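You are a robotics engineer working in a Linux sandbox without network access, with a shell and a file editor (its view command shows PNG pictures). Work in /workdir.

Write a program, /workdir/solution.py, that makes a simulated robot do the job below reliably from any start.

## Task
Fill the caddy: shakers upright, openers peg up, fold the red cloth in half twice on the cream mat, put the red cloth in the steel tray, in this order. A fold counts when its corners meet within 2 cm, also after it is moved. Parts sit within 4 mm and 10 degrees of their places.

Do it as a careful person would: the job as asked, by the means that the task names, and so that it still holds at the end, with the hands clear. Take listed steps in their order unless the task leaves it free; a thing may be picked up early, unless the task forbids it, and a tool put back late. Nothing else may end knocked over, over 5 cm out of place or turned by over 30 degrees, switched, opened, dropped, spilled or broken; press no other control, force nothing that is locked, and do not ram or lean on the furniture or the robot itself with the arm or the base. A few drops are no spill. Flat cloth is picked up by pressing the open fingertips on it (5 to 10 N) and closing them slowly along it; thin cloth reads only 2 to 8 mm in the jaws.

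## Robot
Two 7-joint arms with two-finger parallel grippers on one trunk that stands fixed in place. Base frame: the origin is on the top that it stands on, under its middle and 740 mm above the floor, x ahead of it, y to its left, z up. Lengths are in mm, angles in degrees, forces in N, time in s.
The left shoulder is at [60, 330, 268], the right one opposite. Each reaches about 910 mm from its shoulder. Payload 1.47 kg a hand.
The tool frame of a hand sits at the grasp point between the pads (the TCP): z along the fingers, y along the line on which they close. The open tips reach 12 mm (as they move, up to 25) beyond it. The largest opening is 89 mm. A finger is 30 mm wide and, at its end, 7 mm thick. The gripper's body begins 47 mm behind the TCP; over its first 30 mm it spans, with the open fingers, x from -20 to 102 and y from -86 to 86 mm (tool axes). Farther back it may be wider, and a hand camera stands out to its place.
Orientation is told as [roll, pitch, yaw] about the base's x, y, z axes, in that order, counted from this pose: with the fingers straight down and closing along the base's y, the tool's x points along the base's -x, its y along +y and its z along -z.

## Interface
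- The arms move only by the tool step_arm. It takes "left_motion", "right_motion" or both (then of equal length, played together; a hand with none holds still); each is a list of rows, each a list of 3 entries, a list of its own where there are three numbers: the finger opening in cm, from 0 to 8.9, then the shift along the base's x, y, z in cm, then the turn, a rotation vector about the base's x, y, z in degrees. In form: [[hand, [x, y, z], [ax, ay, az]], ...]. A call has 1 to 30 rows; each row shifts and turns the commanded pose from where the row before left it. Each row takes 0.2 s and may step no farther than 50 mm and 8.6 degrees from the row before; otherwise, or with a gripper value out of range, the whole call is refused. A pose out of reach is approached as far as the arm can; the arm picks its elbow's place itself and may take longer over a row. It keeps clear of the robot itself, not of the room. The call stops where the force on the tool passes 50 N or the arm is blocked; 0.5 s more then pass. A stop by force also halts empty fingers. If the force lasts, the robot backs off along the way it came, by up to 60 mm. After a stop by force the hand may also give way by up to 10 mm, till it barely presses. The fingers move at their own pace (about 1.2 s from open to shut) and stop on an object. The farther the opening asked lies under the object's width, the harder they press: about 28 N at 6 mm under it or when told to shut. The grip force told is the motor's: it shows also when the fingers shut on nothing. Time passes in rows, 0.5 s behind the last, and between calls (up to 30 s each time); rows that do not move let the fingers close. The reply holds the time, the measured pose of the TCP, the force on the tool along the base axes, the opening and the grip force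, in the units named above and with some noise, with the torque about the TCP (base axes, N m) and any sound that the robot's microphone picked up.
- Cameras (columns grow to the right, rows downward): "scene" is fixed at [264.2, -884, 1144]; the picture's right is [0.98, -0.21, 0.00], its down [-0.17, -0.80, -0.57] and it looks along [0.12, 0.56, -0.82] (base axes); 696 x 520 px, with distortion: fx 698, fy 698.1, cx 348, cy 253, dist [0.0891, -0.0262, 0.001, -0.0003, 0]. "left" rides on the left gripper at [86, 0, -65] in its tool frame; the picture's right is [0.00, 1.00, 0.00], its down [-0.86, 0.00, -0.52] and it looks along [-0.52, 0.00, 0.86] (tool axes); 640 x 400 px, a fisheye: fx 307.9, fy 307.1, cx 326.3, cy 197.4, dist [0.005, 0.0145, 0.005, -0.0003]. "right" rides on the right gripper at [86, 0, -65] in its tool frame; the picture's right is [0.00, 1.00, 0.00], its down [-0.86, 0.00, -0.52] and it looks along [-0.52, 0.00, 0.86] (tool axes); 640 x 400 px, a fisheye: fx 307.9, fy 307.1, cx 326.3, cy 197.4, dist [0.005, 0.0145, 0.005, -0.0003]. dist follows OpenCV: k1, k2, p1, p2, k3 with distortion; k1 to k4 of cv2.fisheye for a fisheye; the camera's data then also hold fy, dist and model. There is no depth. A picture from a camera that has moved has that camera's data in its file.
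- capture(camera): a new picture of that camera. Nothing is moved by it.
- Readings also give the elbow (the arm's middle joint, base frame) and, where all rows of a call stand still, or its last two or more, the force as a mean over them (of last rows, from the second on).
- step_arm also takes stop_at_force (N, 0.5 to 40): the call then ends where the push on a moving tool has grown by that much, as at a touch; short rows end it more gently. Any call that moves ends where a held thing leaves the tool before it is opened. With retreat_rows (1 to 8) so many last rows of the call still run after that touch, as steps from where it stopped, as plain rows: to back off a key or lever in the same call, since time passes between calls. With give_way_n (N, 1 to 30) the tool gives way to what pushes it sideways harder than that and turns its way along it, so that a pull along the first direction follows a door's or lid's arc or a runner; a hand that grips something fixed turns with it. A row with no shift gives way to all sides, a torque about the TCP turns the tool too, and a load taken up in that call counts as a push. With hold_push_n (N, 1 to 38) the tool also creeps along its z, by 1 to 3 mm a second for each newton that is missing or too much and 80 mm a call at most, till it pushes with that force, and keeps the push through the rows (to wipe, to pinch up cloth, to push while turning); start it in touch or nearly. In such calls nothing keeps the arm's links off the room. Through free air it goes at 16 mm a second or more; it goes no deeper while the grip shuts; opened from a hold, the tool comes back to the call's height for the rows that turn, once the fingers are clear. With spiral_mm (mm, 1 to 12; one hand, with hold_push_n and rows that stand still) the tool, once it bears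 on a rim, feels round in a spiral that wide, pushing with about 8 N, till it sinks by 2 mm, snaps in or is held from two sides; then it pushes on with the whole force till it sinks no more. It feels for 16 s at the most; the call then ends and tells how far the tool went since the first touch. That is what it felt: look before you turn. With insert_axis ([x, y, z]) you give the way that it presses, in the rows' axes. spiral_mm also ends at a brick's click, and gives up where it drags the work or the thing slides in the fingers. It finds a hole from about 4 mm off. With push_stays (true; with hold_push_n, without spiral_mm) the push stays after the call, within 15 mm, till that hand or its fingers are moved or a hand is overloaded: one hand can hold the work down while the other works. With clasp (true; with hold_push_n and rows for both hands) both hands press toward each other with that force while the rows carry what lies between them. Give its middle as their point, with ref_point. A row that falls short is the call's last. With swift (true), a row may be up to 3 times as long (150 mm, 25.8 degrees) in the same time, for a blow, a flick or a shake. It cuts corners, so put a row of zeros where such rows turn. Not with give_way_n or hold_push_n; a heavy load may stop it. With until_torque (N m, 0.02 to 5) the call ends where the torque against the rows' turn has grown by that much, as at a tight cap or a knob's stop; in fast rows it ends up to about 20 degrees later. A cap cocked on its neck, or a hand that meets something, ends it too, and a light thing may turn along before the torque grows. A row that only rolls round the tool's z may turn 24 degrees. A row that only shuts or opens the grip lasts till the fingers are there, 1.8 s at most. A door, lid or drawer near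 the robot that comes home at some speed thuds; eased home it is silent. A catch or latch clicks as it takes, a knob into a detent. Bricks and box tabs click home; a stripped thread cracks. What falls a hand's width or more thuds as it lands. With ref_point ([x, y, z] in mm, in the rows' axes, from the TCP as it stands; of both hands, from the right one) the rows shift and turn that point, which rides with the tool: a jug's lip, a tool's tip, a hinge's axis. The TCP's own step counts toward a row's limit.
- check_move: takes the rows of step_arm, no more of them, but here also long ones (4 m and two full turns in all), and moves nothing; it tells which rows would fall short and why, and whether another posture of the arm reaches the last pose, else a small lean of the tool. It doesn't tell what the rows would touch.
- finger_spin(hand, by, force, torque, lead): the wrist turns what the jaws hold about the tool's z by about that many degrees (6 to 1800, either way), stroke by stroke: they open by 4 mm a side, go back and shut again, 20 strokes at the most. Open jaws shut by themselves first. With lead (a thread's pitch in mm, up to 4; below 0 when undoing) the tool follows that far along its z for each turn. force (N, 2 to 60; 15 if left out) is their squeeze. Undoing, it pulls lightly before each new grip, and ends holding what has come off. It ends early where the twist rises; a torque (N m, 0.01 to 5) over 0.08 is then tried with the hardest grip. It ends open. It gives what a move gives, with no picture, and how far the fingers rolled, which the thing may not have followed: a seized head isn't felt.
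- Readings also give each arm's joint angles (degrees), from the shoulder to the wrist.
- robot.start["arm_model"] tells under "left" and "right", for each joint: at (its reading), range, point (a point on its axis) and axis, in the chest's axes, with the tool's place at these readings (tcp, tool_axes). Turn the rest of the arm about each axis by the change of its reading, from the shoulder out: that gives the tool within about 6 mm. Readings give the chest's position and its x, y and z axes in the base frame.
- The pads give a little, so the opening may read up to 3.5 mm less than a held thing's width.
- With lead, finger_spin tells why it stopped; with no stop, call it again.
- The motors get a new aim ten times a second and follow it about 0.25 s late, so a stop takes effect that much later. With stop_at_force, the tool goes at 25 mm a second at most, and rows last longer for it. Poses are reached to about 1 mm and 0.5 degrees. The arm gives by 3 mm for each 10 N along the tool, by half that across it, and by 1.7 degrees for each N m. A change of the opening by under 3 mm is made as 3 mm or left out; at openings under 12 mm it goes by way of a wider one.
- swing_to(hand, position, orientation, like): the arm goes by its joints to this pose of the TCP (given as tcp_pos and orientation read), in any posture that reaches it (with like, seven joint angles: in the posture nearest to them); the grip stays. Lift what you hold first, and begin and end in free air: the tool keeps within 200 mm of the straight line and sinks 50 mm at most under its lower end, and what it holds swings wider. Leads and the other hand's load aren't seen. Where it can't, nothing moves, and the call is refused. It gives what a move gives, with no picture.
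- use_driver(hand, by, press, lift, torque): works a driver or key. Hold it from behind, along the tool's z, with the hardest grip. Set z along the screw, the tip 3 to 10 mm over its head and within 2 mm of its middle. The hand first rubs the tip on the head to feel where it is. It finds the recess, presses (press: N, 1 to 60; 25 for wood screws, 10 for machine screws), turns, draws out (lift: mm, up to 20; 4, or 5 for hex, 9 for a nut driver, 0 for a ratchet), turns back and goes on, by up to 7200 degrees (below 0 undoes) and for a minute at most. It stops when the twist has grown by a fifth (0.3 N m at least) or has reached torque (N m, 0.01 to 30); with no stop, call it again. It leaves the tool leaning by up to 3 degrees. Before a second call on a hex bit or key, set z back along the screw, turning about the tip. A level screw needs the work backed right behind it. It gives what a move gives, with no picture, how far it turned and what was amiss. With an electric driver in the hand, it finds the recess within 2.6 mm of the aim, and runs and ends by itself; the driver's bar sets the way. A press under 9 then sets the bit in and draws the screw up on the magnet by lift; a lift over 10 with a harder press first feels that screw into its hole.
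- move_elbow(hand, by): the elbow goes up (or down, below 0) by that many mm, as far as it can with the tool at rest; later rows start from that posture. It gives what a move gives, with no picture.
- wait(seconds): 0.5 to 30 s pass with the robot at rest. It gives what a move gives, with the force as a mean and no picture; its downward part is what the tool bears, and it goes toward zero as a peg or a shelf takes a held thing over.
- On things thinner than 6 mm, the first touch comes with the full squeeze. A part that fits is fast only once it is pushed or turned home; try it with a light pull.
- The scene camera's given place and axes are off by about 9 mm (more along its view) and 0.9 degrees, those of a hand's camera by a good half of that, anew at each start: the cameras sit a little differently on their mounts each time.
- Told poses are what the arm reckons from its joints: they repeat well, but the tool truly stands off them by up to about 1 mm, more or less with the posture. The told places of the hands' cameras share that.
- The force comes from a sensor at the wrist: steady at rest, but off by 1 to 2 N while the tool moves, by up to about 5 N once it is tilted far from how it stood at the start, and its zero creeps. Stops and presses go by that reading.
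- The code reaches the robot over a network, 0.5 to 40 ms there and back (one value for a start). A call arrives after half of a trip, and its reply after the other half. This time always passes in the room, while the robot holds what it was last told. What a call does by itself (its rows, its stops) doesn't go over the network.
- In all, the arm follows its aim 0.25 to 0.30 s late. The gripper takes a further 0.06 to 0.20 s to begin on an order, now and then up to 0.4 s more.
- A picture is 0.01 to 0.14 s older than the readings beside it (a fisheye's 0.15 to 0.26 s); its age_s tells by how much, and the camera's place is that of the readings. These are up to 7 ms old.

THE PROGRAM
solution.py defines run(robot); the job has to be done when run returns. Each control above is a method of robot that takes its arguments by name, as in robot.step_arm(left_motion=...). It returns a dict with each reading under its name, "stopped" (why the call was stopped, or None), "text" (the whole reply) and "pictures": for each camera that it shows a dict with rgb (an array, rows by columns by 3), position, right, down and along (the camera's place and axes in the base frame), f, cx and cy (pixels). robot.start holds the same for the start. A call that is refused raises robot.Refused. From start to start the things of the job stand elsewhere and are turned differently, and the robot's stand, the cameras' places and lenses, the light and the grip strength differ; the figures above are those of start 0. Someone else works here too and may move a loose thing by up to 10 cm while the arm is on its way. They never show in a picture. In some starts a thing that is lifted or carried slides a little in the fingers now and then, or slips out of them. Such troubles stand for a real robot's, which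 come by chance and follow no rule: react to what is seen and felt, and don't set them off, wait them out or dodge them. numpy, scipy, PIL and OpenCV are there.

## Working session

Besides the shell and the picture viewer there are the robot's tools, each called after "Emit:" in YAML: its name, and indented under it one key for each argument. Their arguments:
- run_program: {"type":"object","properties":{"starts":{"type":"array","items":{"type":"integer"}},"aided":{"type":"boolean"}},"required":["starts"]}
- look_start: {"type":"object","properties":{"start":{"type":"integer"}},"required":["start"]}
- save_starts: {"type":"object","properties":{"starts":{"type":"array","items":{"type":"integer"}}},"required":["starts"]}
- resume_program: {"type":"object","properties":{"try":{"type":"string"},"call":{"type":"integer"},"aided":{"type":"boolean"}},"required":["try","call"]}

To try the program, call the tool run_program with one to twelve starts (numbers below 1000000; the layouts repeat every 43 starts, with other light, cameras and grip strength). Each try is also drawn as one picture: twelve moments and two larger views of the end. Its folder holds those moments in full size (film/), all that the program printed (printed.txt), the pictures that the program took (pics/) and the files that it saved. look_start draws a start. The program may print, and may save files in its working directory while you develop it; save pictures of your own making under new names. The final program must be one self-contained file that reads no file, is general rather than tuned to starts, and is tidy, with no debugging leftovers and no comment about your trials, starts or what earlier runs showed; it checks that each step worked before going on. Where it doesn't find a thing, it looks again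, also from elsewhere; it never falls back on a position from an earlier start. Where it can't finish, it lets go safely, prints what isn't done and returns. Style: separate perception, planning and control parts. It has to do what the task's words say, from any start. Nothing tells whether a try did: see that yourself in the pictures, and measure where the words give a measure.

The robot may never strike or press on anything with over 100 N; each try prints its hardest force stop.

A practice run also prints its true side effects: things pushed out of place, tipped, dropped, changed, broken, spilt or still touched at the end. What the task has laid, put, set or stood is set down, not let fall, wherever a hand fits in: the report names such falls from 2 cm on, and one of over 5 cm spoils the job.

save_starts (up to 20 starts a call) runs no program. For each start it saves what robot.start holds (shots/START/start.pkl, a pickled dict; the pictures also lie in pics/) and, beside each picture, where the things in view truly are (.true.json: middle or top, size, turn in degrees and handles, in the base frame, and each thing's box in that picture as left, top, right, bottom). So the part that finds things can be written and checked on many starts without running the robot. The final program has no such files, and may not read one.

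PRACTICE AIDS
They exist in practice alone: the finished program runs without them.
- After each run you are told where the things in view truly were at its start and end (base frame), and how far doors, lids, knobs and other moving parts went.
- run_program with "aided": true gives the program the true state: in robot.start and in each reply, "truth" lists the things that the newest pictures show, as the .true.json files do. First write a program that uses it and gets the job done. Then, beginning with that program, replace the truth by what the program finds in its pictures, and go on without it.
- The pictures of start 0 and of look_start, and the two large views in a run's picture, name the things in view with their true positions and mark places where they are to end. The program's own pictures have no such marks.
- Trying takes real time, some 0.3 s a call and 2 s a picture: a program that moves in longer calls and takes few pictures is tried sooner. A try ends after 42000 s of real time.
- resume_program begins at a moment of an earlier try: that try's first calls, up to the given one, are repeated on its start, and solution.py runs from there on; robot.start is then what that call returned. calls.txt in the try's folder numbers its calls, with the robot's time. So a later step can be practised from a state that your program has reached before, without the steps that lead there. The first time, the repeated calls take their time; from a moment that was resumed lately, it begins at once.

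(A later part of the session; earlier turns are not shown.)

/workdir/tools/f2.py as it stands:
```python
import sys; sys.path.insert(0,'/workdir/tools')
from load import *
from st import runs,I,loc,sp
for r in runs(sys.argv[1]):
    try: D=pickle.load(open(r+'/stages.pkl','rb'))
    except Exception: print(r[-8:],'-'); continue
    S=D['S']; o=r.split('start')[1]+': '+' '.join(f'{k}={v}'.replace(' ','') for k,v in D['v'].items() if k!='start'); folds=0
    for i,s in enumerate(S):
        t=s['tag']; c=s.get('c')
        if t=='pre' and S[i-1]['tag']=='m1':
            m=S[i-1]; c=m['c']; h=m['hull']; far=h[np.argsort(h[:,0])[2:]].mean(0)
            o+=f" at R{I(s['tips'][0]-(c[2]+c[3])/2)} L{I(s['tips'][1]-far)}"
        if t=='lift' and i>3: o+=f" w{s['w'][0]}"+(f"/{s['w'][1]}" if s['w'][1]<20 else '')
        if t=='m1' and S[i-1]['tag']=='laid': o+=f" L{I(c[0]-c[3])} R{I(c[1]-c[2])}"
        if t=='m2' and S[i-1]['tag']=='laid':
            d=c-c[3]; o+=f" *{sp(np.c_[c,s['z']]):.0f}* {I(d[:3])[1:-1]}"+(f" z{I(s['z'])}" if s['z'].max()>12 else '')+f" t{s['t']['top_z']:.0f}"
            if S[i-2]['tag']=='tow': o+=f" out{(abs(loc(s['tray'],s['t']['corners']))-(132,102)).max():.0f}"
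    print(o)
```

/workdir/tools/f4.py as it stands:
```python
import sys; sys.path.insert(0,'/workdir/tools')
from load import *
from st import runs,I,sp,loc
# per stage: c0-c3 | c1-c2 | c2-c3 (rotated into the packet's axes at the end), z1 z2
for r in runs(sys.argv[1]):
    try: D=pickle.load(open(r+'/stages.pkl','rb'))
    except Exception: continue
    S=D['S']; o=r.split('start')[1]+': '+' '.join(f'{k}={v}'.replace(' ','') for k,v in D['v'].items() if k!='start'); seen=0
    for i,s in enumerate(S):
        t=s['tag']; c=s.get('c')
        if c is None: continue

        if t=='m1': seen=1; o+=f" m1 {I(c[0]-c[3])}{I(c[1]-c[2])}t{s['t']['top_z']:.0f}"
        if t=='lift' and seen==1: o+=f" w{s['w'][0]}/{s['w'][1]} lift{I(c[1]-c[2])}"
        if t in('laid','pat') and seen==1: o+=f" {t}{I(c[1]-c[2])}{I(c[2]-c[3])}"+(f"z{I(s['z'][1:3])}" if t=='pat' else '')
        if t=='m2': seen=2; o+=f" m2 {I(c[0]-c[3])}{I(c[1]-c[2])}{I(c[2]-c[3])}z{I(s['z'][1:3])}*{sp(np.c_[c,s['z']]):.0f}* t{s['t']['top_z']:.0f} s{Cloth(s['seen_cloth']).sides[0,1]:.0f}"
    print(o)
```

Emit:
run_program:
  starts: [43,44,45,46,48,57,49,47,52,55,56,50]
  aided: true

```text
start 43: the program ran to its end; ended at 380 s after 196 calls; force stops 0; side effects: none; picture: runs/029_start43/film.png
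truly, at the start (base frame, mm): stall caddy middle [351.0, -336.0, 16.0], turned 4.0 degrees; salt shaker middle [153.0, -274.0, 37.0], turned -149.0 degrees; peg opener middle [370.0, -247.0, 9.0], turned -87.0 degrees; mint shaker middle [161.0, -161.0, 37.0], turned 70.0 degrees; peg opener middle [403.0, -177.0, 9.0], turned -82.0 degrees; spice shaker middle [289.0, -251.0, 37.0], turned -92.0 degrees; red cloth middle [421.0, 21.0, 5.0], its own corners [[228.0, 172.0, 5.0], [223.0, -111.0, 6.0], [605.0, -124.0, 5.0], [611.0, 159.0, 5.0]], 100% lying open; cream mat top [429.0, 30.0, 4.0], turned -90.0 degrees; tray top [640.0, -266.0, 4.0], turned -3.0 degrees; steel tray middle [640.0, -266.0, 10.0], turned -3.0 degrees
truly, at the end (base frame, mm): stall caddy middle [351.0, -336.0, 16.0], turned 4.0 degrees; salt shaker middle [250.0, -342.0, 43.0], turned 164.0 degrees; peg opener middle [393.0, -332.0, 47.0], turned 26.0 degrees; mint shaker middle [346.0, -336.0, 43.0], turned 14.0 degrees; peg opener middle [300.0, -338.0, 47.0], turned 26.0 degrees; spice shaker middle [448.0, -330.0, 43.0], turned -109.0 degrees; red cloth middle [650.0, -262.0, 9.0], its own corners [[568.0, -188.0, 7.0], [561.0, -178.0, 10.0], [567.0, -190.0, 18.0], [573.0, -193.0, 5.0]], 29% lying open; cream mat top [429.0, 30.0, 4.0], turned -90.0 degrees; tray top [640.0, -266.0, 4.0], turned -3.0 degrees; steel tray middle [640.0, -266.0, 10.0], turned -3.0 degrees
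! Looking again, because the opener has moved.
Done: the caddy is filled and the cloth lies folded in the tray.

start 44: the program ran to its end; ended at 362 s after 181 calls; force stops 0; side effects: none; picture: runs/029_start44/film.png
truly, at the start (base frame, mm): stall caddy middle [322.0, -334.0, 16.0], turned -3.0 degrees; salt shaker middle [288.0, -253.0, 37.0], turned -118.0 degrees; peg opener middle [238.0, -163.0, 9.0], turned -92.0 degrees; mint shaker middle [418.0, -244.0, 37.0], turned 16.0 degrees; peg opener middle [348.0, -166.0, 9.0], turned -93.0 degrees; spice shaker middle [129.0, -212.0, 37.0], turned -145.0 degrees; red cloth middle [430.0, 30.0, 5.0], its own corners [[235.0, 179.0, 5.0], [233.0, -104.0, 6.0], [616.0, -113.0, 5.0], [619.0, 170.0, 5.0]], 100% lying open; cream mat top [429.0, 30.0, 4.0], turned -90.0 degrees; tray top [629.0, -257.0, 4.0], turned 0.0 degrees; steel tray middle [629.0, -257.0, 10.0], turned 0.0 degrees
truly, at the end (base frame, mm): stall caddy middle [322.0, -334.0, 16.0], turned -3.0 degrees; salt shaker middle [221.0, -329.0, 43.0], turned -151.0 degrees; peg opener middle [367.0, -339.0, 47.0], turned -162.0 degrees; mint shaker middle [318.0, -334.0, 43.0], turned 14.0 degrees; peg opener middle [272.0, -333.0, 47.0], turned -162.0 degrees; spice shaker middle [419.0, -341.0, 43.0], turned 161.0 degrees; red cloth middle [638.0, -261.0, 9.0], its own corners [[534.0, -205.0, 6.0], [531.0, -211.0, 14.0], [548.0, -218.0, 19.0], [542.0, -208.0, 5.0]], 27% lying open; cream mat top [429.0, 30.0, 4.0], turned -90.0 degrees; tray top [629.0, -257.0, 4.0], turned 0.0 degrees; steel tray middle [629.0, -257.0, 10.0], turned 0.0 degrees
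Done: the caddy is filled and the cloth lies folded in the tray.

start 45: the program ran to its end; ended at 282 s after 146 calls; force stops 0; side effects: none; picture: runs/029_start45/film.png
truly, at the start (base frame, mm): stall caddy middle [295.0, -385.0, 16.0], turned -4.0 degrees; salt shaker middle [130.0, -99.0, 37.0], turned -132.0 degrees; peg opener middle [217.0, -232.0, 9.0], turned -117.0 degrees; mint shaker middle [334.0, -289.0, 37.0], turned -165.0 degrees; peg opener middle [366.0, -221.0, 9.0], turned -91.0 degrees; spice shaker middle [399.0, -289.0, 37.0], turned -68.0 degrees; red cloth middle [445.0, -18.0, 5.0], its own corners [[251.0, 132.0, 5.0], [248.0, -150.0, 6.0], [630.0, -161.0, 5.0], [634.0, 121.0, 5.0]], 100% lying open; cream mat top [429.0, -20.0, 4.0], turned -90.0 degrees; tray top [645.0, -325.0, 4.0], turned 1.0 degrees; steel tray middle [645.0, -325.0, 10.0], turned 1.0 degrees
truly, at the end (base frame, mm): stall caddy middle [295.0, -385.0, 16.0], turned -4.0 degrees; salt shaker middle [197.0, -379.0, 43.0], turned 144.0 degrees; peg opener middle [340.0, -389.0, 47.0], turned -162.0 degrees; mint shaker middle [292.0, -386.0, 43.0], turned 179.0 degrees; peg opener middle [246.0, -383.0, 47.0], turned -162.0 degrees; spice shaker middle [392.0, -394.0, 43.0], turned -73.0 degrees; red cloth middle [445.0, -18.0, 5.0], its own corners [[251.0, 132.0, 5.0], [248.0, -150.0, 6.0], [630.0, -161.0, 5.0], [634.0, 121.0, 5.0]], 100% lying open; cream mat top [429.0, -20.0, 4.0], turned -90.0 degrees; tray top [645.0, -325.0, 4.0], turned 1.0 degrees; steel tray middle [645.0, -325.0, 10.0], turned 1.0 degrees
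! rim 1 0 0 [-0.6 -1.  26.3]
! Trying again, because the hands cannot get at the cloth.
! Trying again, because the hands cannot get at the cloth.
! Trying again, because the hands cannot get at the cloth.
! Trying again, because the hands cannot get at the cloth.
Not done: folding the cloth and putting it in the tray, because the cloth did not fold in half.

start 46: the program ran to its end; ended at 357 s after 180 calls; force stops 0; side effects: none; picture: runs/029_start46/film.png
truly, at the start (base frame, mm): stall caddy middle [332.0, -344.0, 16.0], turned 3.0 degrees; salt shaker middle [126.0, -203.0, 37.0], turned -54.0 degrees; peg opener middle [261.0, -189.0, 9.0], turned -82.0 degrees; mint shaker middle [296.0, -244.0, 37.0], turned -131.0 degrees; peg opener middle [383.0, -172.0, 9.0], turned -97.0 degrees; spice shaker middle [426.0, -234.0, 37.0], turned -107.0 degrees; red cloth middle [430.0, 30.0, 5.0], its own corners [[235.0, 179.0, 5.0], [233.0, -104.0, 6.0], [616.0, -113.0, 5.0], [619.0, 170.0, 5.0]], 100% lying open; cream mat top [429.0, 30.0, 4.0], turned -90.0 degrees; tray top [629.0, -257.0, 4.0], turned 0.0 degrees; steel tray middle [629.0, -257.0, 10.0], turned 0.0 degrees
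truly, at the end (base frame, mm): stall caddy middle [333.0, -344.0, 16.0], turned 3.0 degrees; salt shaker middle [234.0, -351.0, 43.0], turned -120.0 degrees; peg opener middle [377.0, -342.0, 47.0], turned 25.0 degrees; mint shaker middle [330.0, -345.0, 43.0], turned -146.0 degrees; peg opener middle [283.0, -347.0, 47.0], turned 25.0 degrees; spice shaker middle [430.0, -339.0, 43.0], turned -114.0 degrees; red cloth middle [645.0, -249.0, 9.0], its own corners [[563.0, -173.0, 6.0], [556.0, -164.0, 10.0], [564.0, -175.0, 17.0], [572.0, -178.0, 5.0]], 28% lying open; cream mat top [429.0, 30.0, 4.0], turned -90.0 degrees; tray top [629.0, -257.0, 4.0], turned 0.0 degrees; steel tray middle [629.0, -257.0, 10.0], turned 0.0 degrees
Done: the caddy is filled and the cloth lies folded in the tray.

start 48: the program ran to its end; ended at 440 s after 234 calls; force stops 0; side effects: none; picture: runs/029_start48/film.png
truly, at the start (base frame, mm): stall caddy middle [278.0, -396.0, 16.0], turned 0.0 degrees; salt shaker middle [130.0, -250.0, 37.0], turned 118.0 degrees; peg opener middle [213.0, -218.0, 9.0], turned -86.0 degrees; mint shaker middle [312.0, -308.0, 37.0], turned -99.0 degrees; peg opener middle [383.0, -227.0, 9.0], turned -86.0 degrees; spice shaker middle [376.0, -291.0, 37.0], turned -57.0 degrees; red cloth middle [387.0, -27.0, 5.0], its own corners [[194.0, 124.0, 5.0], [189.0, -159.0, 6.0], [572.0, -171.0, 5.0], [577.0, 111.0, 5.0]], 100% lying open; cream mat top [379.0, -20.0, 4.0], turned -90.0 degrees; tray top [586.0, -313.0, 4.0], turned 1.0 degrees; steel tray middle [586.0, -313.0, 10.0], turned 1.0 degrees
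truly, at the end (base frame, mm): stall caddy middle [278.0, -396.0, 16.0], turned 0.0 degrees; salt shaker middle [178.0, -396.0, 43.0], turned 49.0 degrees; peg opener middle [322.0, -397.0, 47.0], turned 22.0 degrees; mint shaker middle [275.0, -397.0, 43.0], turned -111.0 degrees; peg opener middle [227.0, -396.0, 47.0], turned 22.0 degrees; spice shaker middle [377.0, -398.0, 43.0], turned -57.0 degrees; red cloth middle [598.0, -315.0, 9.0], its own corners [[505.0, -249.0, 5.0], [493.0, -249.0, 8.0], [497.0, -273.0, 9.0], [530.0, -245.0, 5.0]], 28% lying open; cream mat top [379.0, -20.0, 4.0], turned -90.0 degrees; tray top [586.0, -313.0, 4.0], turned 1.0 degrees; steel tray middle [586.0, -313.0, 10.0], turned 1.0 degrees
! Trying again, because the fingers caught one layer only.
! Trying again, because the fingers caught one layer only.
Done: the caddy is filled and the cloth lies folded in the tray.

start 57: the program ran to its end; ended at 373 s after 182 calls; force stops 0; side effects: none; picture: runs/029_start57/film.png
truly, at the start (base frame, mm): stall caddy middle [275.0, -341.0, 16.0], turned -4.0 degrees; salt shaker middle [131.0, -183.0, 37.0], turned 93.0 degrees; peg opener middle [237.0, -190.0, 9.0], turned -88.0 degrees; mint shaker middle [123.0, -12.0, 37.0], turned -44.0 degrees; peg opener middle [357.0, -197.0, 9.0], turned -112.0 degrees; spice shaker middle [231.0, -244.0, 37.0], turned 91.0 degrees; red cloth middle [380.0, 30.0, 5.0], its own corners [[185.0, 179.0, 5.0], [183.0, -104.0, 6.0], [566.0, -113.0, 5.0], [569.0, 170.0, 5.0]], 100% lying open; cream mat top [379.0, 30.0, 4.0], turned -90.0 degrees; tray top [588.0, -276.0, 4.0], turned 0.0 degrees; steel tray middle [588.0, -276.0, 10.0], turned 0.0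 degrees
truly, at the end (base frame, mm): stall caddy middle [275.0, -340.0, 16.0], turned -5.0 degrees; salt shaker middle [176.0, -331.0, 43.0], turned 39.0 degrees; peg opener middle [226.0, -334.0, 47.0], turned 18.0 degrees; mint shaker middle [272.0, -339.0, 43.0], turned -126.0 degrees; peg opener middle [320.0, -344.0, 47.0], turned -162.0 degrees; spice shaker middle [372.0, -346.0, 43.0], turned 79.0 degrees; red cloth middle [597.0, -279.0, 10.0], its own corners [[495.0, -222.0, 6.0], [496.0, -215.0, 15.0], [511.0, -222.0, 18.0], [505.0, -225.0, 5.0]], 26% lying open; cream mat top [379.0, 30.0, 4.0], turned -90.0 degrees; tray top [588.0, -276.0, 4.0], turned 0.0 degrees; steel tray middle [588.0, -276.0, 10.0], turned 0.0 degrees
Done: the caddy is filled and the cloth lies folded in the tray.

start 49: the program ran to its end; ended at 363 s after 186 calls; force stops 0; side effects: none; picture: runs/029_start49/film.png
truly, at the start (base frame, mm): stall caddy middle [262.0, -405.0, 16.0], turned 177.0 degrees; salt shaker middle [196.0, -304.0, 37.0], turned 40.0 degrees; peg opener middle [279.0, -235.0, 9.0], turned -71.0 degrees; mint shaker middle [290.0, -309.0, 37.0], turned 117.0 degrees; peg opener middle [448.0, -225.0, 9.0], turned -94.0 degrees; spice shaker middle [448.0, -294.0, 37.0], turned -125.0 degrees; red cloth middle [410.0, -15.0, 5.0], its own corners [[213.0, 131.0, 5.0], [215.0, -151.0, 6.0], [598.0, -155.0, 5.0], [596.0, 128.0, 5.0]], 100% lying open; cream mat top [429.0, -20.0, 4.0], turned -90.0 degrees; tray top [642.0, -319.0, 4.0], turned 0.0 degrees; steel tray middle [642.0, -319.0, 10.0], turned 0.0 degrees
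truly, at the end (base frame, mm): stall caddy middle [261.0, -405.0, 16.0], turned 177.0 degrees; salt shaker middle [362.0, -410.0, 43.0], turned 19.0 degrees; peg opener middle [309.0, -407.0, 47.0], turned 19.0 degrees; mint shaker middle [265.0, -404.0, 43.0], turned 105.0 degrees; peg opener middle [216.0, -402.0, 47.0], turned 29.0 degrees; spice shaker middle [164.0, -399.0, 43.0], turned -158.0 degrees; red cloth middle [653.0, -325.0, 10.0], its own corners [[550.0, -279.0, 6.0], [544.0, -279.0, 13.0], [555.0, -283.0, 18.0], [559.0, -281.0, 5.0]], 26% lying open; cream mat top [429.0, -20.0, 4.0], turned -90.0 degrees; tray top [642.0, -319.0, 4.0], turned 0.0 degrees; steel tray middle [642.0, -319.0, 10.0], turned 0.0 degrees
Done: the caddy is filled and the cloth lies folded in the tray.

start 47: the program ran to its end; ended at 755 s after 372 calls; force stops 0; side effects: none; picture: runs/029_start47/film.png
truly, at the start (base frame, mm): stall caddy middle [479.0, -384.0, 16.0], turned 43.0 degrees; salt shaker middle [402.0, -335.0, 37.0], turned 124.0 degrees; peg opener middle [371.0, -293.0, 9.0], turned -46.0 degrees; mint shaker middle [524.0, -204.0, 37.0], turned -132.0 degrees; peg opener middle [462.0, -198.0, 9.0], turned -44.0 degrees; spice shaker middle [288.0, -362.0, 37.0], turned -140.0 degrees; red cloth middle [354.0, -28.0, 5.0], its own corners [[110.0, -61.0, 5.0], [309.0, -262.0, 6.0], [586.0, 3.0, 5.0], [388.0, 204.0, 5.0]], 100% lying open; cream mat top [353.0, -29.0, 4.0], turned -45.0 degrees; tray top [697.0, -90.0, 4.0], turned 45.0 degrees; steel tray middle [697.0, -90.0, 10.0], turned 45.0 degrees
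truly, at the end (base frame, mm): stall caddy middle [479.0, -383.0, 16.0], turned 43.0 degrees; salt shaker middle [406.0, -451.0, 43.0], turned 116.0 degrees; peg opener middle [442.0, -416.0, 47.0], turned 64.0 degrees; mint shaker middle [477.0, -384.0, 43.0], turned -141.0 degrees; peg opener middle [510.0, -352.0, 47.0], turned 65.0 degrees; spice shaker middle [549.0, -315.0, 43.0], turned -143.0 degrees; red cloth middle [709.0, -93.0, 10.0], its own corners [[597.0, -120.0, 6.0], [590.0, -115.0, 14.0], [607.0, -109.0, 18.0], [607.0, -116.0, 5.0]], 28% lying open; cream mat top [353.0, -29.0, 4.0], turned -45.0 degrees; tray top [697.0, -90.0, 4.0], turned 45.0 degrees; steel tray middle [697.0, -90.0, 10.0], turned 45.0 degrees
! Looking again, because the caddy is not where it was.
! Looking again, because the caddy is not where it was.
! Looking again, because the caddy is not where it was.
! Looking again, because the caddy is not where it was.
! Looking again, because the caddy is not where it was.
! Looking again, because the caddy is not where it was.
! Looking again, because the caddy is not where it was.
Done: the caddy is filled and the cloth lies folded in the tray.

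start 52: the program ran to its end; ended at 80 s after 36 calls; force stops 0; side effects: none; picture: runs/029_start52/film.png
truly, at the start (base frame, mm): stall caddy middle [467.0, -364.0, 16.0], turned 45.0 degrees; salt shaker middle [385.0, -312.0, 37.0], turned -106.0 degrees; peg opener middle [289.0, -312.0, 9.0], turned -55.0 degrees; mint shaker middle [224.0, -370.0, 37.0], turned 53.0 degrees; peg opener middle [401.0, -196.0, 9.0], turned -41.0 degrees; spice shaker middle [481.0, -222.0, 37.0], turned 101.0 degrees; red cloth middle [275.0, -38.0, 5.0], its own corners [[31.0, -64.0, 5.0], [224.0, -270.0, 6.0], [507.0, -13.0, 5.0], [315.0, 193.0, 5.0]], 100% lying open; cream mat top [282.0, -29.0, 4.0], turned -45.0 degrees; tray top [634.0, -94.0, 4.0], turned 44.0 degrees; steel tray middle [634.0, -94.0, 10.0], turned 44.0 degrees
truly, at the end (base frame, mm): stall caddy middle [467.0, -364.0, 16.0], turned 45.0 degrees; salt shaker middle [385.0, -312.0, 37.0], turned -106.0 degrees; peg opener middle [289.0, -312.0, 9.0], turned -55.0 degrees; mint shaker middle [224.0, -370.0, 37.0], turned 53.0 degrees; peg opener middle [401.0, -196.0, 9.0], turned -41.0 degrees; spice shaker middle [481.0, -222.0, 37.0], turned 101.0 degrees; red cloth middle [275.0, -38.0, 5.0], its own corners [[31.0, -64.0, 5.0], [224.0, -270.0, 6.0], [507.0, -13.0, 5.0], [315.0, 193.0, 5.0]], 100% lying open; cream mat top [282.0, -29.0, 4.0], turned -45.0 degrees; tray top [634.0, -94.0, 4.0], turned 44.0 degrees; steel tray middle [634.0, -94.0, 10.0], turned 44.0 degrees
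Not done: the whole job, because the tray was not found.

start 55: the program ran to its end; ended at 355 s after 164 calls; force stops 0; side effects: none; picture: runs/029_start55/film.png
truly, at the start (base frame, mm): stall caddy middle [421.0, -384.0, 16.0], turned 37.0 degrees; salt shaker middle [223.0, -331.0, 37.0], turned -115.0 degrees; peg opener middle [307.0, -285.0, 9.0], turned -51.0 degrees; mint shaker middle [310.0, -354.0, 37.0], turned 38.0 degrees; peg opener middle [399.0, -234.0, 9.0], turned -46.0 degrees; spice shaker middle [478.0, -192.0, 37.0], turned -29.0 degrees; red cloth middle [276.0, -45.0, 5.0], its own corners [[33.0, -82.0, 5.0], [235.0, -279.0, 6.0], [507.0, -10.0, 5.0], [306.0, 187.0, 5.0]], 100% lying open; cream mat top [282.0, -29.0, 4.0], turned -45.0 degrees; tray top [627.0, -90.0, 4.0], turned 45.0 degrees; steel tray middle [627.0, -90.0, 10.0], turned 45.0 degrees
truly, at the end (base frame, mm): stall caddy middle [419.0, -383.0, 16.0], turned 37.0 degrees; salt shaker middle [339.0, -445.0, 43.0], turned -158.0 degrees; peg opener middle [378.0, -411.0, 47.0], turned 49.0 degrees; mint shaker middle [416.0, -386.0, 43.0], turned 36.0 degrees; peg opener middle [453.0, -355.0, 47.0], turned 60.0 degrees; spice shaker middle [497.0, -326.0, 43.0], turned -31.0 degrees; red cloth middle [343.0, 39.0, 6.0], its own corners [[169.0, 76.0, 5.0], [367.0, -126.0, 7.0], [378.0, -121.0, 5.0], [182.0, 82.0, 5.0]], 52% lying open; cream mat top [282.0, -29.0, 4.0], turned -45.0 degrees; tray top [627.0, -90.0, 4.0], turned 45.0 degrees; steel tray middle [627.0, -90.0, 10.0], turned 45.0 degrees
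! rim 1 0 0 [ 0.  -0.5 23.5]
! Trying again, because the left hand has no clear way.
! Trying again, because the left hand has no clear way.
! Trying again, because the left hand has no clear way.
! Trying again, because the left hand has no clear way.
Not done: folding the cloth and putting it in the tray, because the cloth did not fold again.

start 56: the program ran to its end; ended at 1008 s after 505 calls; force stops 0; side effects: none; picture: runs/029_start56/film.png
truly, at the start (base frame, mm): stall caddy middle [468.0, -302.0, 16.0], turned 45.0 degrees; salt shaker middle [402.0, -210.0, 37.0], turned -121.0 degrees; peg opener middle [309.0, -224.0, 9.0], turned -45.0 degrees; mint shaker middle [304.0, -319.0, 37.0], turned 150.0 degrees; peg opener middle [377.0, -152.0, 9.0], turned -54.0 degrees; spice shaker middle [480.0, -178.0, 37.0], turned 49.0 degrees; red cloth middle [297.0, 48.0, 5.0], its own corners [[55.0, 10.0, 5.0], [258.0, -186.0, 6.0], [528.0, 84.0, 5.0], [326.0, 281.0, 5.0]], 100% lying open; cream mat top [282.0, 42.0, 4.0], turned -45.0 degrees; tray top [645.0, -20.0, 4.0], turned 42.0 degrees; steel tray middle [645.0, -20.0, 10.0], turned 42.0 degrees
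truly, at the end (base frame, mm): stall caddy middle [468.0, -302.0, 16.0], turned 45.0 degrees; salt shaker middle [396.0, -374.0, 43.0], turned -127.0 degrees; peg opener middle [497.0, -271.0, 47.0], turned 67.0 degrees; mint shaker middle [466.0, -304.0, 43.0], turned 153.0 degrees; peg opener middle [432.0, -337.0, 47.0], turned 66.0 degrees; spice shaker middle [538.0, -234.0, 43.0], turned 45.0 degrees; red cloth middle [653.0, -19.0, 10.0], its own corners [[540.0, -34.0, 6.0], [530.0, -27.0, 13.0], [553.0, -22.0, 18.0], [551.0, -29.0, 5.0]], 28% lying open; cream mat top [282.0, 42.0, 4.0], turned -45.0 degrees; tray top [645.0, -20.0, 4.0], turned 42.0 degrees; steel tray middle [645.0, -20.0, 10.0], turned 42.0 degrees
! A part is not in its hole: looking for it.
! Looking again, because the spice shaker was not found.
! Looking again, because the spice shaker was not found.
! Looking again, because the spice shaker was not found.
! Looking again, because the spice shaker was not found.
! A part is not in its hole: looking for it.
! A part is not in its hole: looking for it.
! Looking again, because the spice shaker was not found.
! Looking again, because the spice shaker was not found.
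! Looking again, becaus

start 50: the program ran to its end; ended at 380 s after 182 calls; force stops 0; side effects: none; picture: runs/029_start50/film.png
truly, at the start (base frame, mm): stall caddy middle [538.0, -341.0, 16.0], turned 46.0 degrees; salt shaker middle [411.0, -357.0, 37.0], turned -125.0 degrees; peg opener middle [358.0, -309.0, 9.0], turned -48.0 degrees; mint shaker middle [368.0, -444.0, 37.0], turned 130.0 degrees; peg opener middle [447.0, -216.0, 9.0], turned -50.0 degrees; spice shaker middle [529.0, -228.0, 37.0], turned -153.0 degrees; red cloth middle [342.0, -23.0, 5.0], its own corners [[99.0, -54.0, 5.0], [297.0, -256.0, 6.0], [575.0, 7.0, 5.0], [377.0, 209.0, 5.0]], 100% lying open; cream mat top [353.0, -29.0, 4.0], turned -45.0 degrees; tray top [705.0, -90.0, 4.0], turned 44.0 degrees; steel tray middle [705.0, -90.0, 10.0], turned 44.0 degrees
truly, at the end (base frame, mm): stall caddy middle [538.0, -340.0, 16.0], turned 46.0 degrees; salt shaker middle [469.0, -412.0, 43.0], turned -130.0 degrees; peg opener middle [568.0, -307.0, 47.0], turned 58.0 degrees; mint shaker middle [534.0, -342.0, 43.0], turned 135.0 degrees; peg opener middle [503.0, -375.0, 47.0], turned 68.0 degrees; spice shaker middle [605.0, -270.0, 43.0], turned -157.0 degrees; red cloth middle [717.0, -104.0, 9.0], its own corners [[605.0, -140.0, 6.0], [607.0, -146.0, 15.0], [618.0, -142.0, 19.0], [614.0, -135.0, 5.0]], 27% lying open; cream mat top [353.0, -29.0, 4.0], turned -45.0 degrees; tray top [705.0, -90.0, 4.0], turned 44.0 degrees; steel tray middle [705.0, -90.0, 10.0], turned 44.0 degrees
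Done: the caddy is filled and the cloth lies folded in the tray.
```

```bash
cd /workdir; python3 tools/f4.py 029; python3 tools/f2.py 029 | grep -o "^[0-9]*:\|w[0-9.]* \*.*"| tr '\n' ' '
```

```text
43: END1=(22,30,14,30) m1 [-7,6][-5,3]t18 w7.2/2.3 lift[-6,-2] laid[-6,2][-9,-29] pat[-9,6][-6,9]z[4,6] m2 [-8,4][-9,8][-7,6]z[10,19]*22* t35 s156 m2 [-5,5][-6,12][-6,3]z[10,18]*20* t29 s152
44: END1=(22,40,16,40) m1 [-9,3][-6,3]t19 w6.6/2.1 lift[-7,-2] laid[-7,2][-9,-42] pat[-10,7][-3,-6]z[9,7] m2 [-9,4][-11,8][-4,-9]z[14,19]*19* t23 s139 m2 [-8,3][-17,7][6,-10]z[14,19]*23* t32 s134
45: END1=(35,30,30,30) m1 [-383,11][-382,11]t7 m1 [-383,11][-382,11]t7 m1 [-383,11][-382,11]t7 m1 [-383,11][-382,11]t7
46: END1=(45,15,40,15) m1 [-14,4][-11,4]t21 w6.8/2.8 lift[-11,0] laid[-12,2][-6,-30] pat[-12,6][-7,6]z[10,6] m2 [-13,4][-12,8][-8,4]z[12,18]*24* t31 s150 m2 [-9,5][-8,11][-8,3]z[10,17]*22* t28 s151
47: END1=(45,15,40,15) m1 [-13,4][-11,3]t21 w6.9/2.3 lift[-11,0] laid[-11,2][-4,-28] pat[-18,6][4,8]z[8,7] m2 [-14,4][-18,7][4,6]z[14,20]*23* t47 s130 m2 [-10,4][-16,8][5,5]z[14,18]*19* t35 s148
48: END1=(45,30,40,30) m1 [-12,3][-5,4]t20 w2.7/2.4 lift[-6,36] m2 [-17,-4][-1,4][14,-279]z[15,5]*279* t20 s283 m2 [-24,-12][-2,-6][22,-276]z[14,11]*283* t20 s282 m2 [-27,-1][-5,25][-33,-22]z[8,10]*40* t25 s147 m2 [-25,-4][-4,24][-33,-28]z[8,9]*43* t28 s150
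49: END1=(30,40,25,40) m1 [-10,3][-5,3]t20 w6.7/2.3 lift[-8,0] laid[-9,3][-5,-34] pat[-9,5][-6,3]z[6,7] m2 [-10,4][-9,7][-6,0]z[13,17]*18* t26 s145 m2 [-9,2][-11,4][-4,-2]z[13,18]*17* t42 s160
50:  m1 [-11,4][-6,3]t19 w7.6/2.5 lift[-7,0] laid[-7,1][-14,-38] pat[-8,6][-9,-1]z[6,7] m2 [-10,6][-8,8][-10,-3]z[15,19]*21* t25 s138 m2 [-10,3][-11,5][-2,-8]z[15,19]*18* t33 s137
55: END1=(60,15,55,15) m1 [-13,5][-11,4]t21 m2 [-13,5][-11,4][-5,-282]z[7,5]*287* t21 s287 m2 [-13,5][-11,4][-5,-282]z[7,5]*287* t21 s286 m2 [-13,5][-11,4][-5,-282]z[7,5]*287* t21 s285 m2 [-13,5][-11,4][-5,-282]z[7,5]*287* t21 s286
56: END1=(60,5,55,5) m1 [-15,5][-13,4]t21 m2 [-14,4][-14,1][-4,-276]z[5,5]*281* t20 s284 m2 [-15,4][-23,10][7,6]z[14,17]*25* t45 s123 m2 [-11,4][-20,13][6,4]z[13,18]*24* t34 s146
57: END1=(60,30,55,30) m1 [-13,3][-8,2]t21 w6.4/2.4 lift[-9,0] laid[-8,1][-8,-33] pat[-13,7][1,4]z[7,7] m2 [-12,5][-13,8][0,2]z[15,19]*19* t25 s140 m2 [-10,3][-15,7][6,3]z[15,18]*20* t35 s130
43: w3.5 *20* [-5,5],[-12,15],[-6,3] z[7,10,18,5] t29 out-20 44: w6.6 *23* [-8,3],[-11,-3],[6,-10] z[6,14,19,5] t32 out-10 45: 46: w4.0 *22* [-9,5],[-16,14],[-8,3] z[6,10,17,5] t28 out-10 47: w3.2 *19* [-10,4],[-11,13],[5,5] z[6,14,18,5] t35 out-18 48: w4.4 *43* [-25,-4],[-37,-4],[-33,-28] t28 out-21 49: w6.1 *17* [-9,2],[-15,2],[-4,-2] z[6,13,18,5] t42 out1 50: w6.1 *18* [-10,3],[-13,-3],[-2,-8] z[6,15,19,5] t33 out-1 55: 56: w4.5 *24* [-11,4],[-13,16],[6,4] z[6,13,18,5] t34 out-29 57: w6.1 *20* [-10,3],[-9,10],[6,3] z[6,15,18,5] t35 out-21 
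```

```bash
cd /workdir; for s in 43 44 47 56 52; do stat -c '%y %n' runs/029_start$s/{stages.pkl,film.png,calls.txt} 2>/dev/null| cut -c12-19,36-; done | head -9; for s in 43 44 56; do grep -o "([0-9]*s)" runs/029_start$s/out.txt | tr -d '(s)' | paste -sd+ | bc; done; grep -v "^#" runs/029_start47/out.txt | head -40 | cut -c1-150; grep -v "^#" runs/029_start56/out.txt | grep -i "check\|!" | head -12
```

```text
07:07:12 runs/029_start43/stages.pkl
00:00:00 runs/029_start43/film.png
00:00:00 runs/029_start43/calls.txt
07:07:07 runs/029_start44/stages.pkl
00:00:00 runs/029_start44/film.png
00:00:00 runs/029_start44/calls.txt
07:34:23 runs/029_start47/stages.pkl
00:00:00 runs/029_start47/film.png
00:00:00 runs/029_start47/calls.txt
{'END1': (45, 15, 40, 15), 'start': 47}
  seen salt shaker [ 402.  -334.5    0. ] (array([ 401.7, -333.9,    0. ]), 0.0)
  again 0.8 [2. 0. 0.]
  caddy [ 479.3 -382.8   32. ] 42.9 share 0.82 shift [ 1.3 -0.7  0. ]
  inserted 0 [-0.1 -0.4 -0.1]
  seen mint shaker [ 524.  -204.5    0. ] (array([ 524.1, -202.7,    0. ]), 0.0)
  again 0.86 [0. 2. 0.]
  caddy [ 479.  -382.5   32. ] 42.5 share 0.85 shift [-0.3  0.3  0. ]
  inserted 2 [ 0.8 -0.2  0. ]
  seen spice shaker [ 287.5 -360.     0. ] (array([ 288.3, -361.1,    0. ]), 0.0)
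  again 0.9 [0. 0. 0.]
  caddy [ 477.9 -380.9   32. ] 42.2 share 0.48 shift [-0.6  1.1  0. ]
! Looking again, because the caddy is not where it was.
  check 0.73 [0, 2]
  seen spice shaker [ 288. -360.    0.] (array([ 288.4, -359.3,    0. ]), 0.0)
  again 0.89 [0. 0. 0.]
  caddy [ 477.9 -381.4   32. ] 42.1 share 0.54 shift [0.2 0.3 0. ]
! Looking again, because the caddy is not where it was.
  check 0.73 [0, 2]
  seen spice shaker [ 288. -358.    0.] (array([ 287.9, -358.4,    0. ]), 0.0)
  again 0.9 [0. 0. 0.]
  caddy [ 478.3 -381.    32. ] 42.2 share 0.54 shift [0.8 0.7 0. ]
! Looking again, because the caddy is not where it was.
  check 0.73 [0, 2]
  seen spice shaker [ 288.  -357.5    0. ] (array([ 288.2, -357.4,    0. ]), 0.0)
  again 0.89 [0. 0. 0.]
  caddy [ 477.9 -381.2   32. ] 42.2 share 0.52 shift [0.3 0.5 0. ]
! Looking again, because the caddy is not where it was.
  check 0.73 [0, 2]
  seen spice shaker [ 288. -355.    0.] (array([ 288.2, -355.8,    0. ]), 0.0)
  again 0.9 [0. 0. 0.]
  caddy [ 478.2 -381.1   32. ] 42.3 share 0.53 shift [-0.   0.9  0. ]
! Looking again, because the caddy is not where it was.
  check 0.7 [0, 2]
  seen spice shaker [ 288. -355.    0.] (array([ 288.4, -355. ,    0. ]), 0.0)
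  again 0.89 [0. 0. 0.]
  caddy [ 478. -381.   32.] 42.2 share 0.53 shift [-0.2  0.9  0. ]
! Looking again, because the caddy is not where it was.
  check 0.72 [0, 2]
  seen spice shaker [ 288.  -352.5    0. ] (array([ 287.6, -352.6,    0. ]), 0.0)
  check 0.64 [0, 1, 2, 3]
! A part is not in its hole: looking for it.
  check 0.6 [0, 1, 2, 3]
! Looking again, because the spice shaker was not found.
  check 0.58 [0, 1, 2, 3]
! Looking again, because the spice shaker was not found.
  check 0.61 [0, 1, 2, 3]
! Looking again, because the spice shaker was not found.
  check 0.6 [0, 1, 2, 3]
! Looking again, because the spice shaker was not found.
  check 0.59 [0, 1, 2, 3, 4]
  check 0.65 [0, 1, 2, 3]bash: bc: command not found
bash: bc: command not found
bash: bc: command not found
```

```bash
cd /workdir; sed -n '/^def hidden/,/^def cloth_mask/p' src/25_find.py; sed -n '/^class Picture/,$p' src/20_camera.py
```

```text
def hidden(eye, points, parts):
    """Which of the points lie behind the pieces of the parts that rise over the caddy, seen from `eye`."""
    rays = unit(points - eye)
    mask = np.zeros(points.shape[:-1], bool)
    for part in parts:
        for along in np.linspace(max(CADDY_TOP - part.foot[2], 0), part.kind.length, 6):
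            middle = part.foot + part.axis * along - eye
            mask |= np.linalg.norm(np.cross(rays, middle), axis=-1) < part.kind.radius + 2
    return mask


def fit_caddy(pictures, guess, filled=(), held=()):
    """The caddy, laid on the rims of its empty holes and on its outline, and the share that fits."""
    parts = [*held, *(seated(guess, hole) for hole in filled)]
    points, normals = [], []
    for hole, (_, along, radius) in enumerate(HOLES):
        if hole not in filled:
            round_about = ring(np.zeros(3), 1.0, int(20 + 2 * radius))[:, :2]
            points.append(round_about * radius + (along, 0))
            normals.append(-round_about)
    border, outward = box_outline(np.array(CADDY_SIZE), 4.0)
    rims = np.arange(sum(map(len, points)) + len(border)) < sum(map(len, points))

    def step_across(picture, profiles):
        bright = picture.sample(picture.brightness, profiles)
        side_seen = ((picture.position - profiles[:, 0]) * (profiles[:, -1] - profiles[:, 0])).sum(axis=1) > 0
        wood = picture.share(["wood"], profiles)
        values = np.where((rims | side_seen)[:, None], bright, wood)
        return np.where(hidden(picture.position, profiles, parts) | np.isnan(wood), np.nan, values)

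    return fit_edges(pictures, guess, np.concatenate([*points, border]), np.concatenate([*normals, outward]),
                     step_across, (6.0, 3.0, 1.5))


def find_caddy(pictures, filled=(), held=()):
    """The caddy, or None. Its holes tell which way round it stands."""
    box, score = find_box(pictures, ["wood"], CADDY_SIZE, CADDY_TOP, 12.0)
    if score < 0.25:
        return None
    fits = [fit_caddy(pictures, replace(box, angle=box.angle + turn), filled, held) for turn in (0, 180)]
    return max(fits, key=lambda fit: fit[1])[0]


def shaker_scores(pictures, kind, grid):
    """How much each place of the grid looks like an upright shaker of this kind (up to 1)."""
    cap = grid.points + UP * kind.length
    along, across = kernel_axes(kind.radius + 12, grid.pitch, 0)
    kernel = contrast_kernel(np.hypot(along, across) <= kind.radius, 9.0, grid.pitch)
    scores = correlate(mean_share(pictures, ["steel"], cap), kernel)
    body, views = 0.0, 0.0
    for picture, z in itertools.product(pictures, (6.0, 16.0, 26.0)):
        points = grid.points + UP * z
        ray = picture.position - points
        past_cap = np.hypot(ray[..., 0], ray[..., 1]) * (kind.body - z) / ray[..., 2] > kind.radius
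        share = np.where(past_cap, picture.share(kind.colours[:1], points), np.nan)
        body, views = body + np.nan_to_num(share), views + np.isfinite(share)
    body = ndimage.uniform_filter((body + 0.5) / (views + 1.0), 3)
    return np.sqrt(np.maximum(scores, 0) * body)


def lying_scores(pictures, kind, grid):
    """How much each place of the grid looks like the body of a lying part (up to 1), and at which angle."""
    view = mean_share(pictures, kind.colours, grid.points + UP * kind.radius)
    angles = np.arange(0, 180, 12)
    scores = []
    for angle in angles:
        along, across = kernel_axes(kind.length / 2 + kind.radius + 10, grid.pitch, angle)
        inside = (abs(along) <= kind.body / 2) & (abs(across) <= kind.radius)
        scores.append(correlate(view, contrast_kernel(inside, 9.0, grid.pitch)))
    return np.max(scores, axis=0), angles[np.argmax(scores, axis=0)]


def draw_part(picture, part):
    """The window of a picture in which a part would show, and in it the masks of its body,
    of its head and of a band round both."""
    kind = part.kind
    pieces = [(3, -7, kind.length + 7, kind.radius + 7), (2, kind.body, kind.length, kind.head_radius),
              (1, 0, kind.body, kind.radius)]
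    if (picture.position - part.foot) @ part.axis > kind.body:
        pieces[1:] = pieces[:0:-1]
    outlines = [picture.project(np.concatenate([part.circle(end, radius, 16) for end in ends]))
                for _, *ends, radius in pieces]
    size = picture.brightness.shape[::-1]
    low, high = (np.clip(bound(outlines[0], axis=0), 0, size).astype(int) for bound in (np.min, np.max))
    canvas = np.zeros((high - low)[::-1] + 1, np.uint8)
    for (label, *_), outline in zip(pieces, outlines):
        cv2.fillConvexPoly(canvas, cv2.convexHull(np.int32((outline - low) * 16)), label, shift=4)
    return np.s_[low[1]:high[1], low[0]:high[0]], [canvas[:-1, :-1] == label for label in (1, 2, 3)]


def likeness(pictures, part):
    """How well a part, drawn into the pictures, agrees with them (up to 1)."""
    kind = part.kind
    samples = []
    for picture in pictures:
        window, (body, head, band) = draw_part(picture, part)
        table, own, head_colour = (sum(picture.shares[colour][window] for colour in colours)
                                   for colours in (["table"], kind.colours, [kind.head_colour]))
        matt = body | head if part.upright or kind is OPENER else body      # a lying cap mirrors the table
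        shade = picture.brightness[window]
        shade = shade[head] - np.median(shade[body]) if body.any() else np.zeros(0)
        samples.append((table[matt], own[band], own[body], head_colour[head], shade))
    values = [np.concatenate(sample) for sample in zip(*samples)]
    values = [value[np.isfinite(value)] for value in values]
    if min(map(len, values)) < 20:
        return 0.0
    on_table, spill, body_share, head_share = (value.mean() for value in values[:4])
    score = (1 - on_table - spill) * np.sqrt(min(body_share / 0.4, 1) * min(head_share / 0.4, 1))
    if kind is SALT and not part.upright:                                   # only its shade tells the cap from the foot
        score *= np.clip(0.6 - 2 * np.median(values[4]), 0.6, 1)
    return float(score)


def fit_part(pictures, part, steps):
    """The part shifted and turned, in ever smaller steps, to agree best with the pictures; and its likeness."""
    best = likeness(pictures, part)
    for step in steps:
        moves = [(heading(bearing(part.axis) + angle) * step, 0.0) for angle in (0, 90, 180, 270)]
        moves += [] if part.upright else [(np.zeros(3), turn * step) for turn in (-2, 2)]
        for _ in range(4):
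            trials = [part.shifted(*move) for move in moves]
            scores = [likeness(pictures, trial) for trial in trials]
            if max(scores) <= best:
                break
            best, part = max(scores), trials[int(np.argmax(scores))]
    return part, best


def peaks(scores, grid, count):
    """The highest separate peaks of the scores on a grid, as (row, column) cells."""
    scores, cells = scores.copy(), []
    while len(cells) < count and scores.max() > 0.2:
        cells.append(np.unravel_index(np.argmax(scores), scores.shape))
        scores[np.linalg.norm(grid.points - grid.points[cells[-1]], axis=2) < 30] = 0
    return cells


def find_parts(pictures, kind, floor, middle=PARTS_MIDDLE, size=PARTS_SIZE):
    """The parts of this kind that the pictures show, the surest first.
    floor(points) tells the height on which a part would rest there."""
    grid = Grid(level(middle, 0), size, 2.5)
    near_table = ndimage.uniform_filter(mean_share(pictures, ["table", "cloth"], grid.points), 55) > 0.15
    grid.points[..., 2] = floor(grid.points)
    lying, angles = lying_scores(pictures, kind, grid)
    guesses = []
    for cell in peaks(lying * near_table, grid, 4):
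        for axis in (heading(angles[cell]), -heading(angles[cell])):
            guesses.append(Part(kind, grid.points[cell] + UP * kind.radius - axis * kind.body / 2, axis))
    if kind is not OPENER:
        standing = shaker_scores(pictures, kind, grid) * near_table * (grid.points[..., 2] < CADDY_TOP)
        guesses += [Part(kind, grid.points[cell], UP) for cell in peaks(standing, grid, 3)]
    fits = [fit_part(pictures, guess, (4.0, 2.0)) for guess in guesses]
    # From one side a standing shaker looks like a lying one, so the lying one has to fit better.
    fits = [(part, score * (1.0 if part.upright or kind is OPENER else 0.85)) for part, score in fits]
    found = []
    for part, score in sorted(fits, key=lambda fit: -fit[1]):
        if score > 0.55 and all(np.linalg.norm(part.middle - other.middle) > kind.radius + 14 for other in found):
            found.append(part)
    return found


def fit_cap(picture, kind, top, reach=14.0):
    """The middle of a shaker's cap near `top`, from its nine holes, and how well they match."""
    spacing = 0.36 * kind.radius
    grid = Grid(top, (2 * reach + 4 * spacing,) * 2, 0.3)
    view = picture.sample(picture.brightness, grid.points)
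    if np.isnan(view).mean() > 0.3:
        return top, 0.0
    view = np.nan_to_num(view - np.nanmean(view)).astype(np.float32)
    view -= cv2.GaussianBlur(view, (0, 0), spacing * 0.6 / grid.pitch)
    near = np.linalg.norm(grid.points - top, axis=2) <= reach
    found = []
    for angle in range(0, 90, 5):
        along, across = kernel_axes(1.95 * spacing, grid.pitch, angle)
        disc = np.hypot(along, across) <= 1.95 * spacing
        holes = sum(np.exp(-((along - i * spacing) ** 2 + (across - j * spacing) ** 2) / 2.6)
                    for i, j in itertools.product((-1, 0, 1), repeat=2))
        kernel = disc * (holes[disc].mean() - holes)
        spread = correlate(view ** 2, disc) - correlate(view, disc) ** 2 / disc.sum()
        scores = correlate(view, kernel) / np.sqrt(np.maximum(spread, 1e-2) * (kernel ** 2).sum())
        found.append(peak(np.where(near, scores, -1.0)))
    cell, score = max(found, key=lambda item: item[1])
    return grid.place(cell), score


def measure_part(pictures, part):
    """A part measured from close by, or None if the pictures do not show it well.
    A shaker is told by the holes in its cap, and by its outline only from several sides."""
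    outline, agreement = fit_part(pictures, part, (4.0, 2.0, 1.0, 0.5))
    if part.upright:
        top, score = fit_cap(pictures[-1], part.kind, part.foot + UP * CAP_HOLES_HEIGHT)
        foot = level(top, part.foot[2])
        if score > 0.6 or (score > 0.4 and agreement > 0.5 and np.linalg.norm(foot - outline.foot) < 3):
            return replace(part, foot=foot)
    return outline if agreement > 0.65 and (len(pictures) > 1 or not part.upright) else None


def filled_holes(picture, caddy):
    """The holes in which a picture from above shows their parts."""
    filled = set()
    for hole in range(len(HOLES)):
        part = seated(caddy, hole)
        top = ring(part.foot + UP * part.kind.length, 0.65 * part.kind.head_radius, 16)
        if mean_share([picture], [part.kind.head_colour], top).mean() > 0.5:
            filled.add(hole)
    return frozenset(filled)


def cloth_mask(pictures, grid):
class Picture:
    """A fisheye picture with its camera. `mount` corrects the told place of the camera:
    a shift in mm and a turn in degrees, both in the camera's axes."""

    def __init__(self, shot, mount, table):
        self.shot = shot
        self.table = table
        told = np.array([shot["right"], shot["down"], shot["along"]], float).T
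        self.position = np.array(shot["position"], float) + told @ mount[:3]
        self.axes = told @ Rotation.from_rotvec(mount[3:], degrees=True).as_matrix()
        self.focus = np.array([shot["f"], shot["fy"]])
        self.middle = np.array([shot["cx"], shot["cy"]])

    @cached_property
    def brightness(self):
        grey = self.shot["rgb"].astype(np.float32).mean(axis=2)
        return np.log(cv2.GaussianBlur(grey, (0, 0), 0.7) + 6)

    @cached_property
    def shares(self):
        """For each surface, how surely each pixel shows it; NaN on the black fingers."""
        seen = log_colours(self.shot["rgb"]) - self.table
        odds = {name: (1 + (((seen[..., :2] - mean) / spread) ** 2).sum(axis=2) / 4) ** -4
                for name, (mean, spread) in COLOURS.items()}
        total = sum(odds.values()) + 0.002
        black = (seen[..., 2] < -0.9) & (np.hypot(seen[..., 0] - 0.22, seen[..., 1] - 0.13) < 0.25)
        total[ndimage.binary_dilation(ndimage.binary_opening(black, iterations=4), iterations=3)] = np.nan
        return {name: value / total for name, value in odds.items()}

    def _distorted(self, angle):
        return angle * np.polyval([*self.shot["dist"][::-1], 1.0], angle ** 2)

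    def project(self, points):
        seen = (points - self.position) @ self.axes
        aside = np.hypot(seen[..., 0], seen[..., 1]) + 1e-9
        scale = self._distorted(np.minimum(np.arctan2(aside, seen[..., 2]), 1.6)) / aside
        return seen[..., :2] * scale[..., None] * self.focus + self.middle

    def on_plane(self, pixels, z):
        """Where the rays through the pixels meet the level plane at height z."""
        flat = (pixels - self.middle) / self.focus
        radius = np.linalg.norm(flat, axis=-1, keepdims=True) + 1e-9
        angles = np.linspace(0.0, 1.6, 800)
        angle = np.interp(radius, self._distorted(angles), angles)
        rays = np.concatenate([flat / radius * np.sin(angle), np.cos(angle)], -1) @ self.axes.T
        return self.position + rays * (z - self.position[2]) / np.minimum(rays[..., 2:], -1e-3)

    def sample(self, layer, points):
        """The values of a per-pixel layer where the points appear; NaN outside the picture."""
        pixels = self.project(points)
        return ndimage.map_coordinates(layer, [pixels[..., 1], pixels[..., 0]], order=1, cval=np.nan)

    def share(self, colours, points):
        return self.sample(sum(self.shares[colour] for colour in set(colours)), points)


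def mean_share(pictures, colours, points):
    """How surely the points have one of the colours, over the pictures that show them."""
    shares = np.array([picture.share(colours, points) for picture in pictures])
    return (np.nansum(shares, axis=0) / np.maximum(np.isfinite(shares).sum(axis=0), 1)).astype(np.float32)


class Grid:
    """A level raster of points round a middle; its columns run along `angle`."""

    def __init__(self, middle, size, pitch, angle=0.0):
        self.steps = np.array([heading(angle), heading(angle + 90)]) * pitch
        self.shape = np.round(np.array(size) / pitch).astype(int) | 1
        self.origin = middle - (self.shape - 1) / 2 @ self.steps
        self.pitch = pitch
        self.points = self.place(np.stack(np.meshgrid(*map(np.arange, self.shape)), -1))

    def place(self, cells):
        """The points at (column, row) cells."""
        return self.origin + np.asarray(cells) @ self.steps


def peak(scores):
    """The (column, row) of the highest score, to a fraction of a cell, and that score."""
    row, column = np.unravel_index(np.argmax(scores), scores.shape)
    cell = []
    for line, i in ((scores[row], column), (scores[:, column], row)):
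        bend = line[i - 1] - 2 * line[i] + line[i + 1] if 0 < i < len(line) - 1 else 0.0
        cell.append(i + (line[i - 1] - line[i + 1]) / (2 * bend) if bend < 0 else i)
    return np.array(cell, float), float(scores[row, column])


def correlate(view, kernel):
    return cv2.filter2D(view, -1, kernel.astype(np.float32), borderType=cv2.BORDER_CONSTANT)


def kernel_axes(reach, pitch, angle):
    """Coordinates along and across a direction for the cells of a square kernel."""
    steps = np.arange(-int(reach / pitch), int(reach / pitch) + 1) * pitch
    x, y = np.meshgrid(steps, steps)
    cos, sin, _ = heading(angle)
    return x * cos + y * sin, y * cos - x * sin


def contrast_kernel(inside, margin, pitch):
    """Weights for: the mean within a shape less the mean in a band round it."""
    band = ~inside & (ndimage.distance_transform_edt(~inside) * pitch <= margin)
    return inside / inside.sum() - band / band.sum()


def calibrate_mount(from_above, from_aside, table, cloth_middle):
    """The camera's mount error: the one that makes the cloth's checks agree in all shots.
    Only those from aside show a turn about the camera's own axis."""
    grid = Grid(level(cloth_middle, CLOTH_TOP), (500, 500), 1.0)
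    mount, half = np.zeros(6), 20
    for shots, reach, own_turn in ((from_above, 18, 0.05), (from_above + from_aside, 10, 0.5)):
        pictures = [Picture(shot, mount, table) for shot in shots]
        views = [np.nan_to_num(p.sample(p.brightness, grid.points)).astype(np.float32) for p in pictures]
        clear = [ndimage.minimum_filter(cloth_mask([p], grid), 35) for p in pictures]
        best = int(np.argmax([mask.sum() for mask in clear[:len(from_above)]]))
        far = half + reach
        inner = np.pad(clear[best][far + 1:-far - 1, far + 1:-far - 1], far + 1).astype(np.uint8)
        marks = cv2.goodFeaturesToTrack(cv2.GaussianBlur(views[best], (0, 0), 2), 80, 0.1, 30,
                                        mask=inner, blockSize=21)
        if marks is None or len(marks) < 15:
            raise Failure("too little of the cloth's pattern is in view")
        pixels = np.full((len(shots), len(marks), 2), np.nan)
        for j, (x, y) in enumerate(marks[:, 0].astype(int)):
            patch = views[best][y - half:y + half + 1, x - half:x + half + 1]
            for i, picture in enumerate(pictures):
                window = views[i][y - far:y + far + 1, x - far:x + far + 1]
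                cell, score = peak(cv2.matchTemplate(window, patch, cv2.TM_CCOEFF_NORMED))
                if clear[i][y, x] and score > 0.8:
                    pixels[i, j] = picture.project(grid.place(cell - reach + (x, y)))

        def disagreement(trial):
            places = np.array([Picture(shot, trial, table).on_plane(seen, CLOTH_TOP)
                               for shot, seen in zip(shots, pixels)])
            scatter = np.nan_to_num(places - np.nanmean(places, axis=0))
            return np.r_[scatter.ravel(), trial / [10, 10, 10, 1, 1, own_turn]]

        mount = least_squares(disagreement, mount, loss="soft_l1", f_scale=0.5).x
    return mount
```

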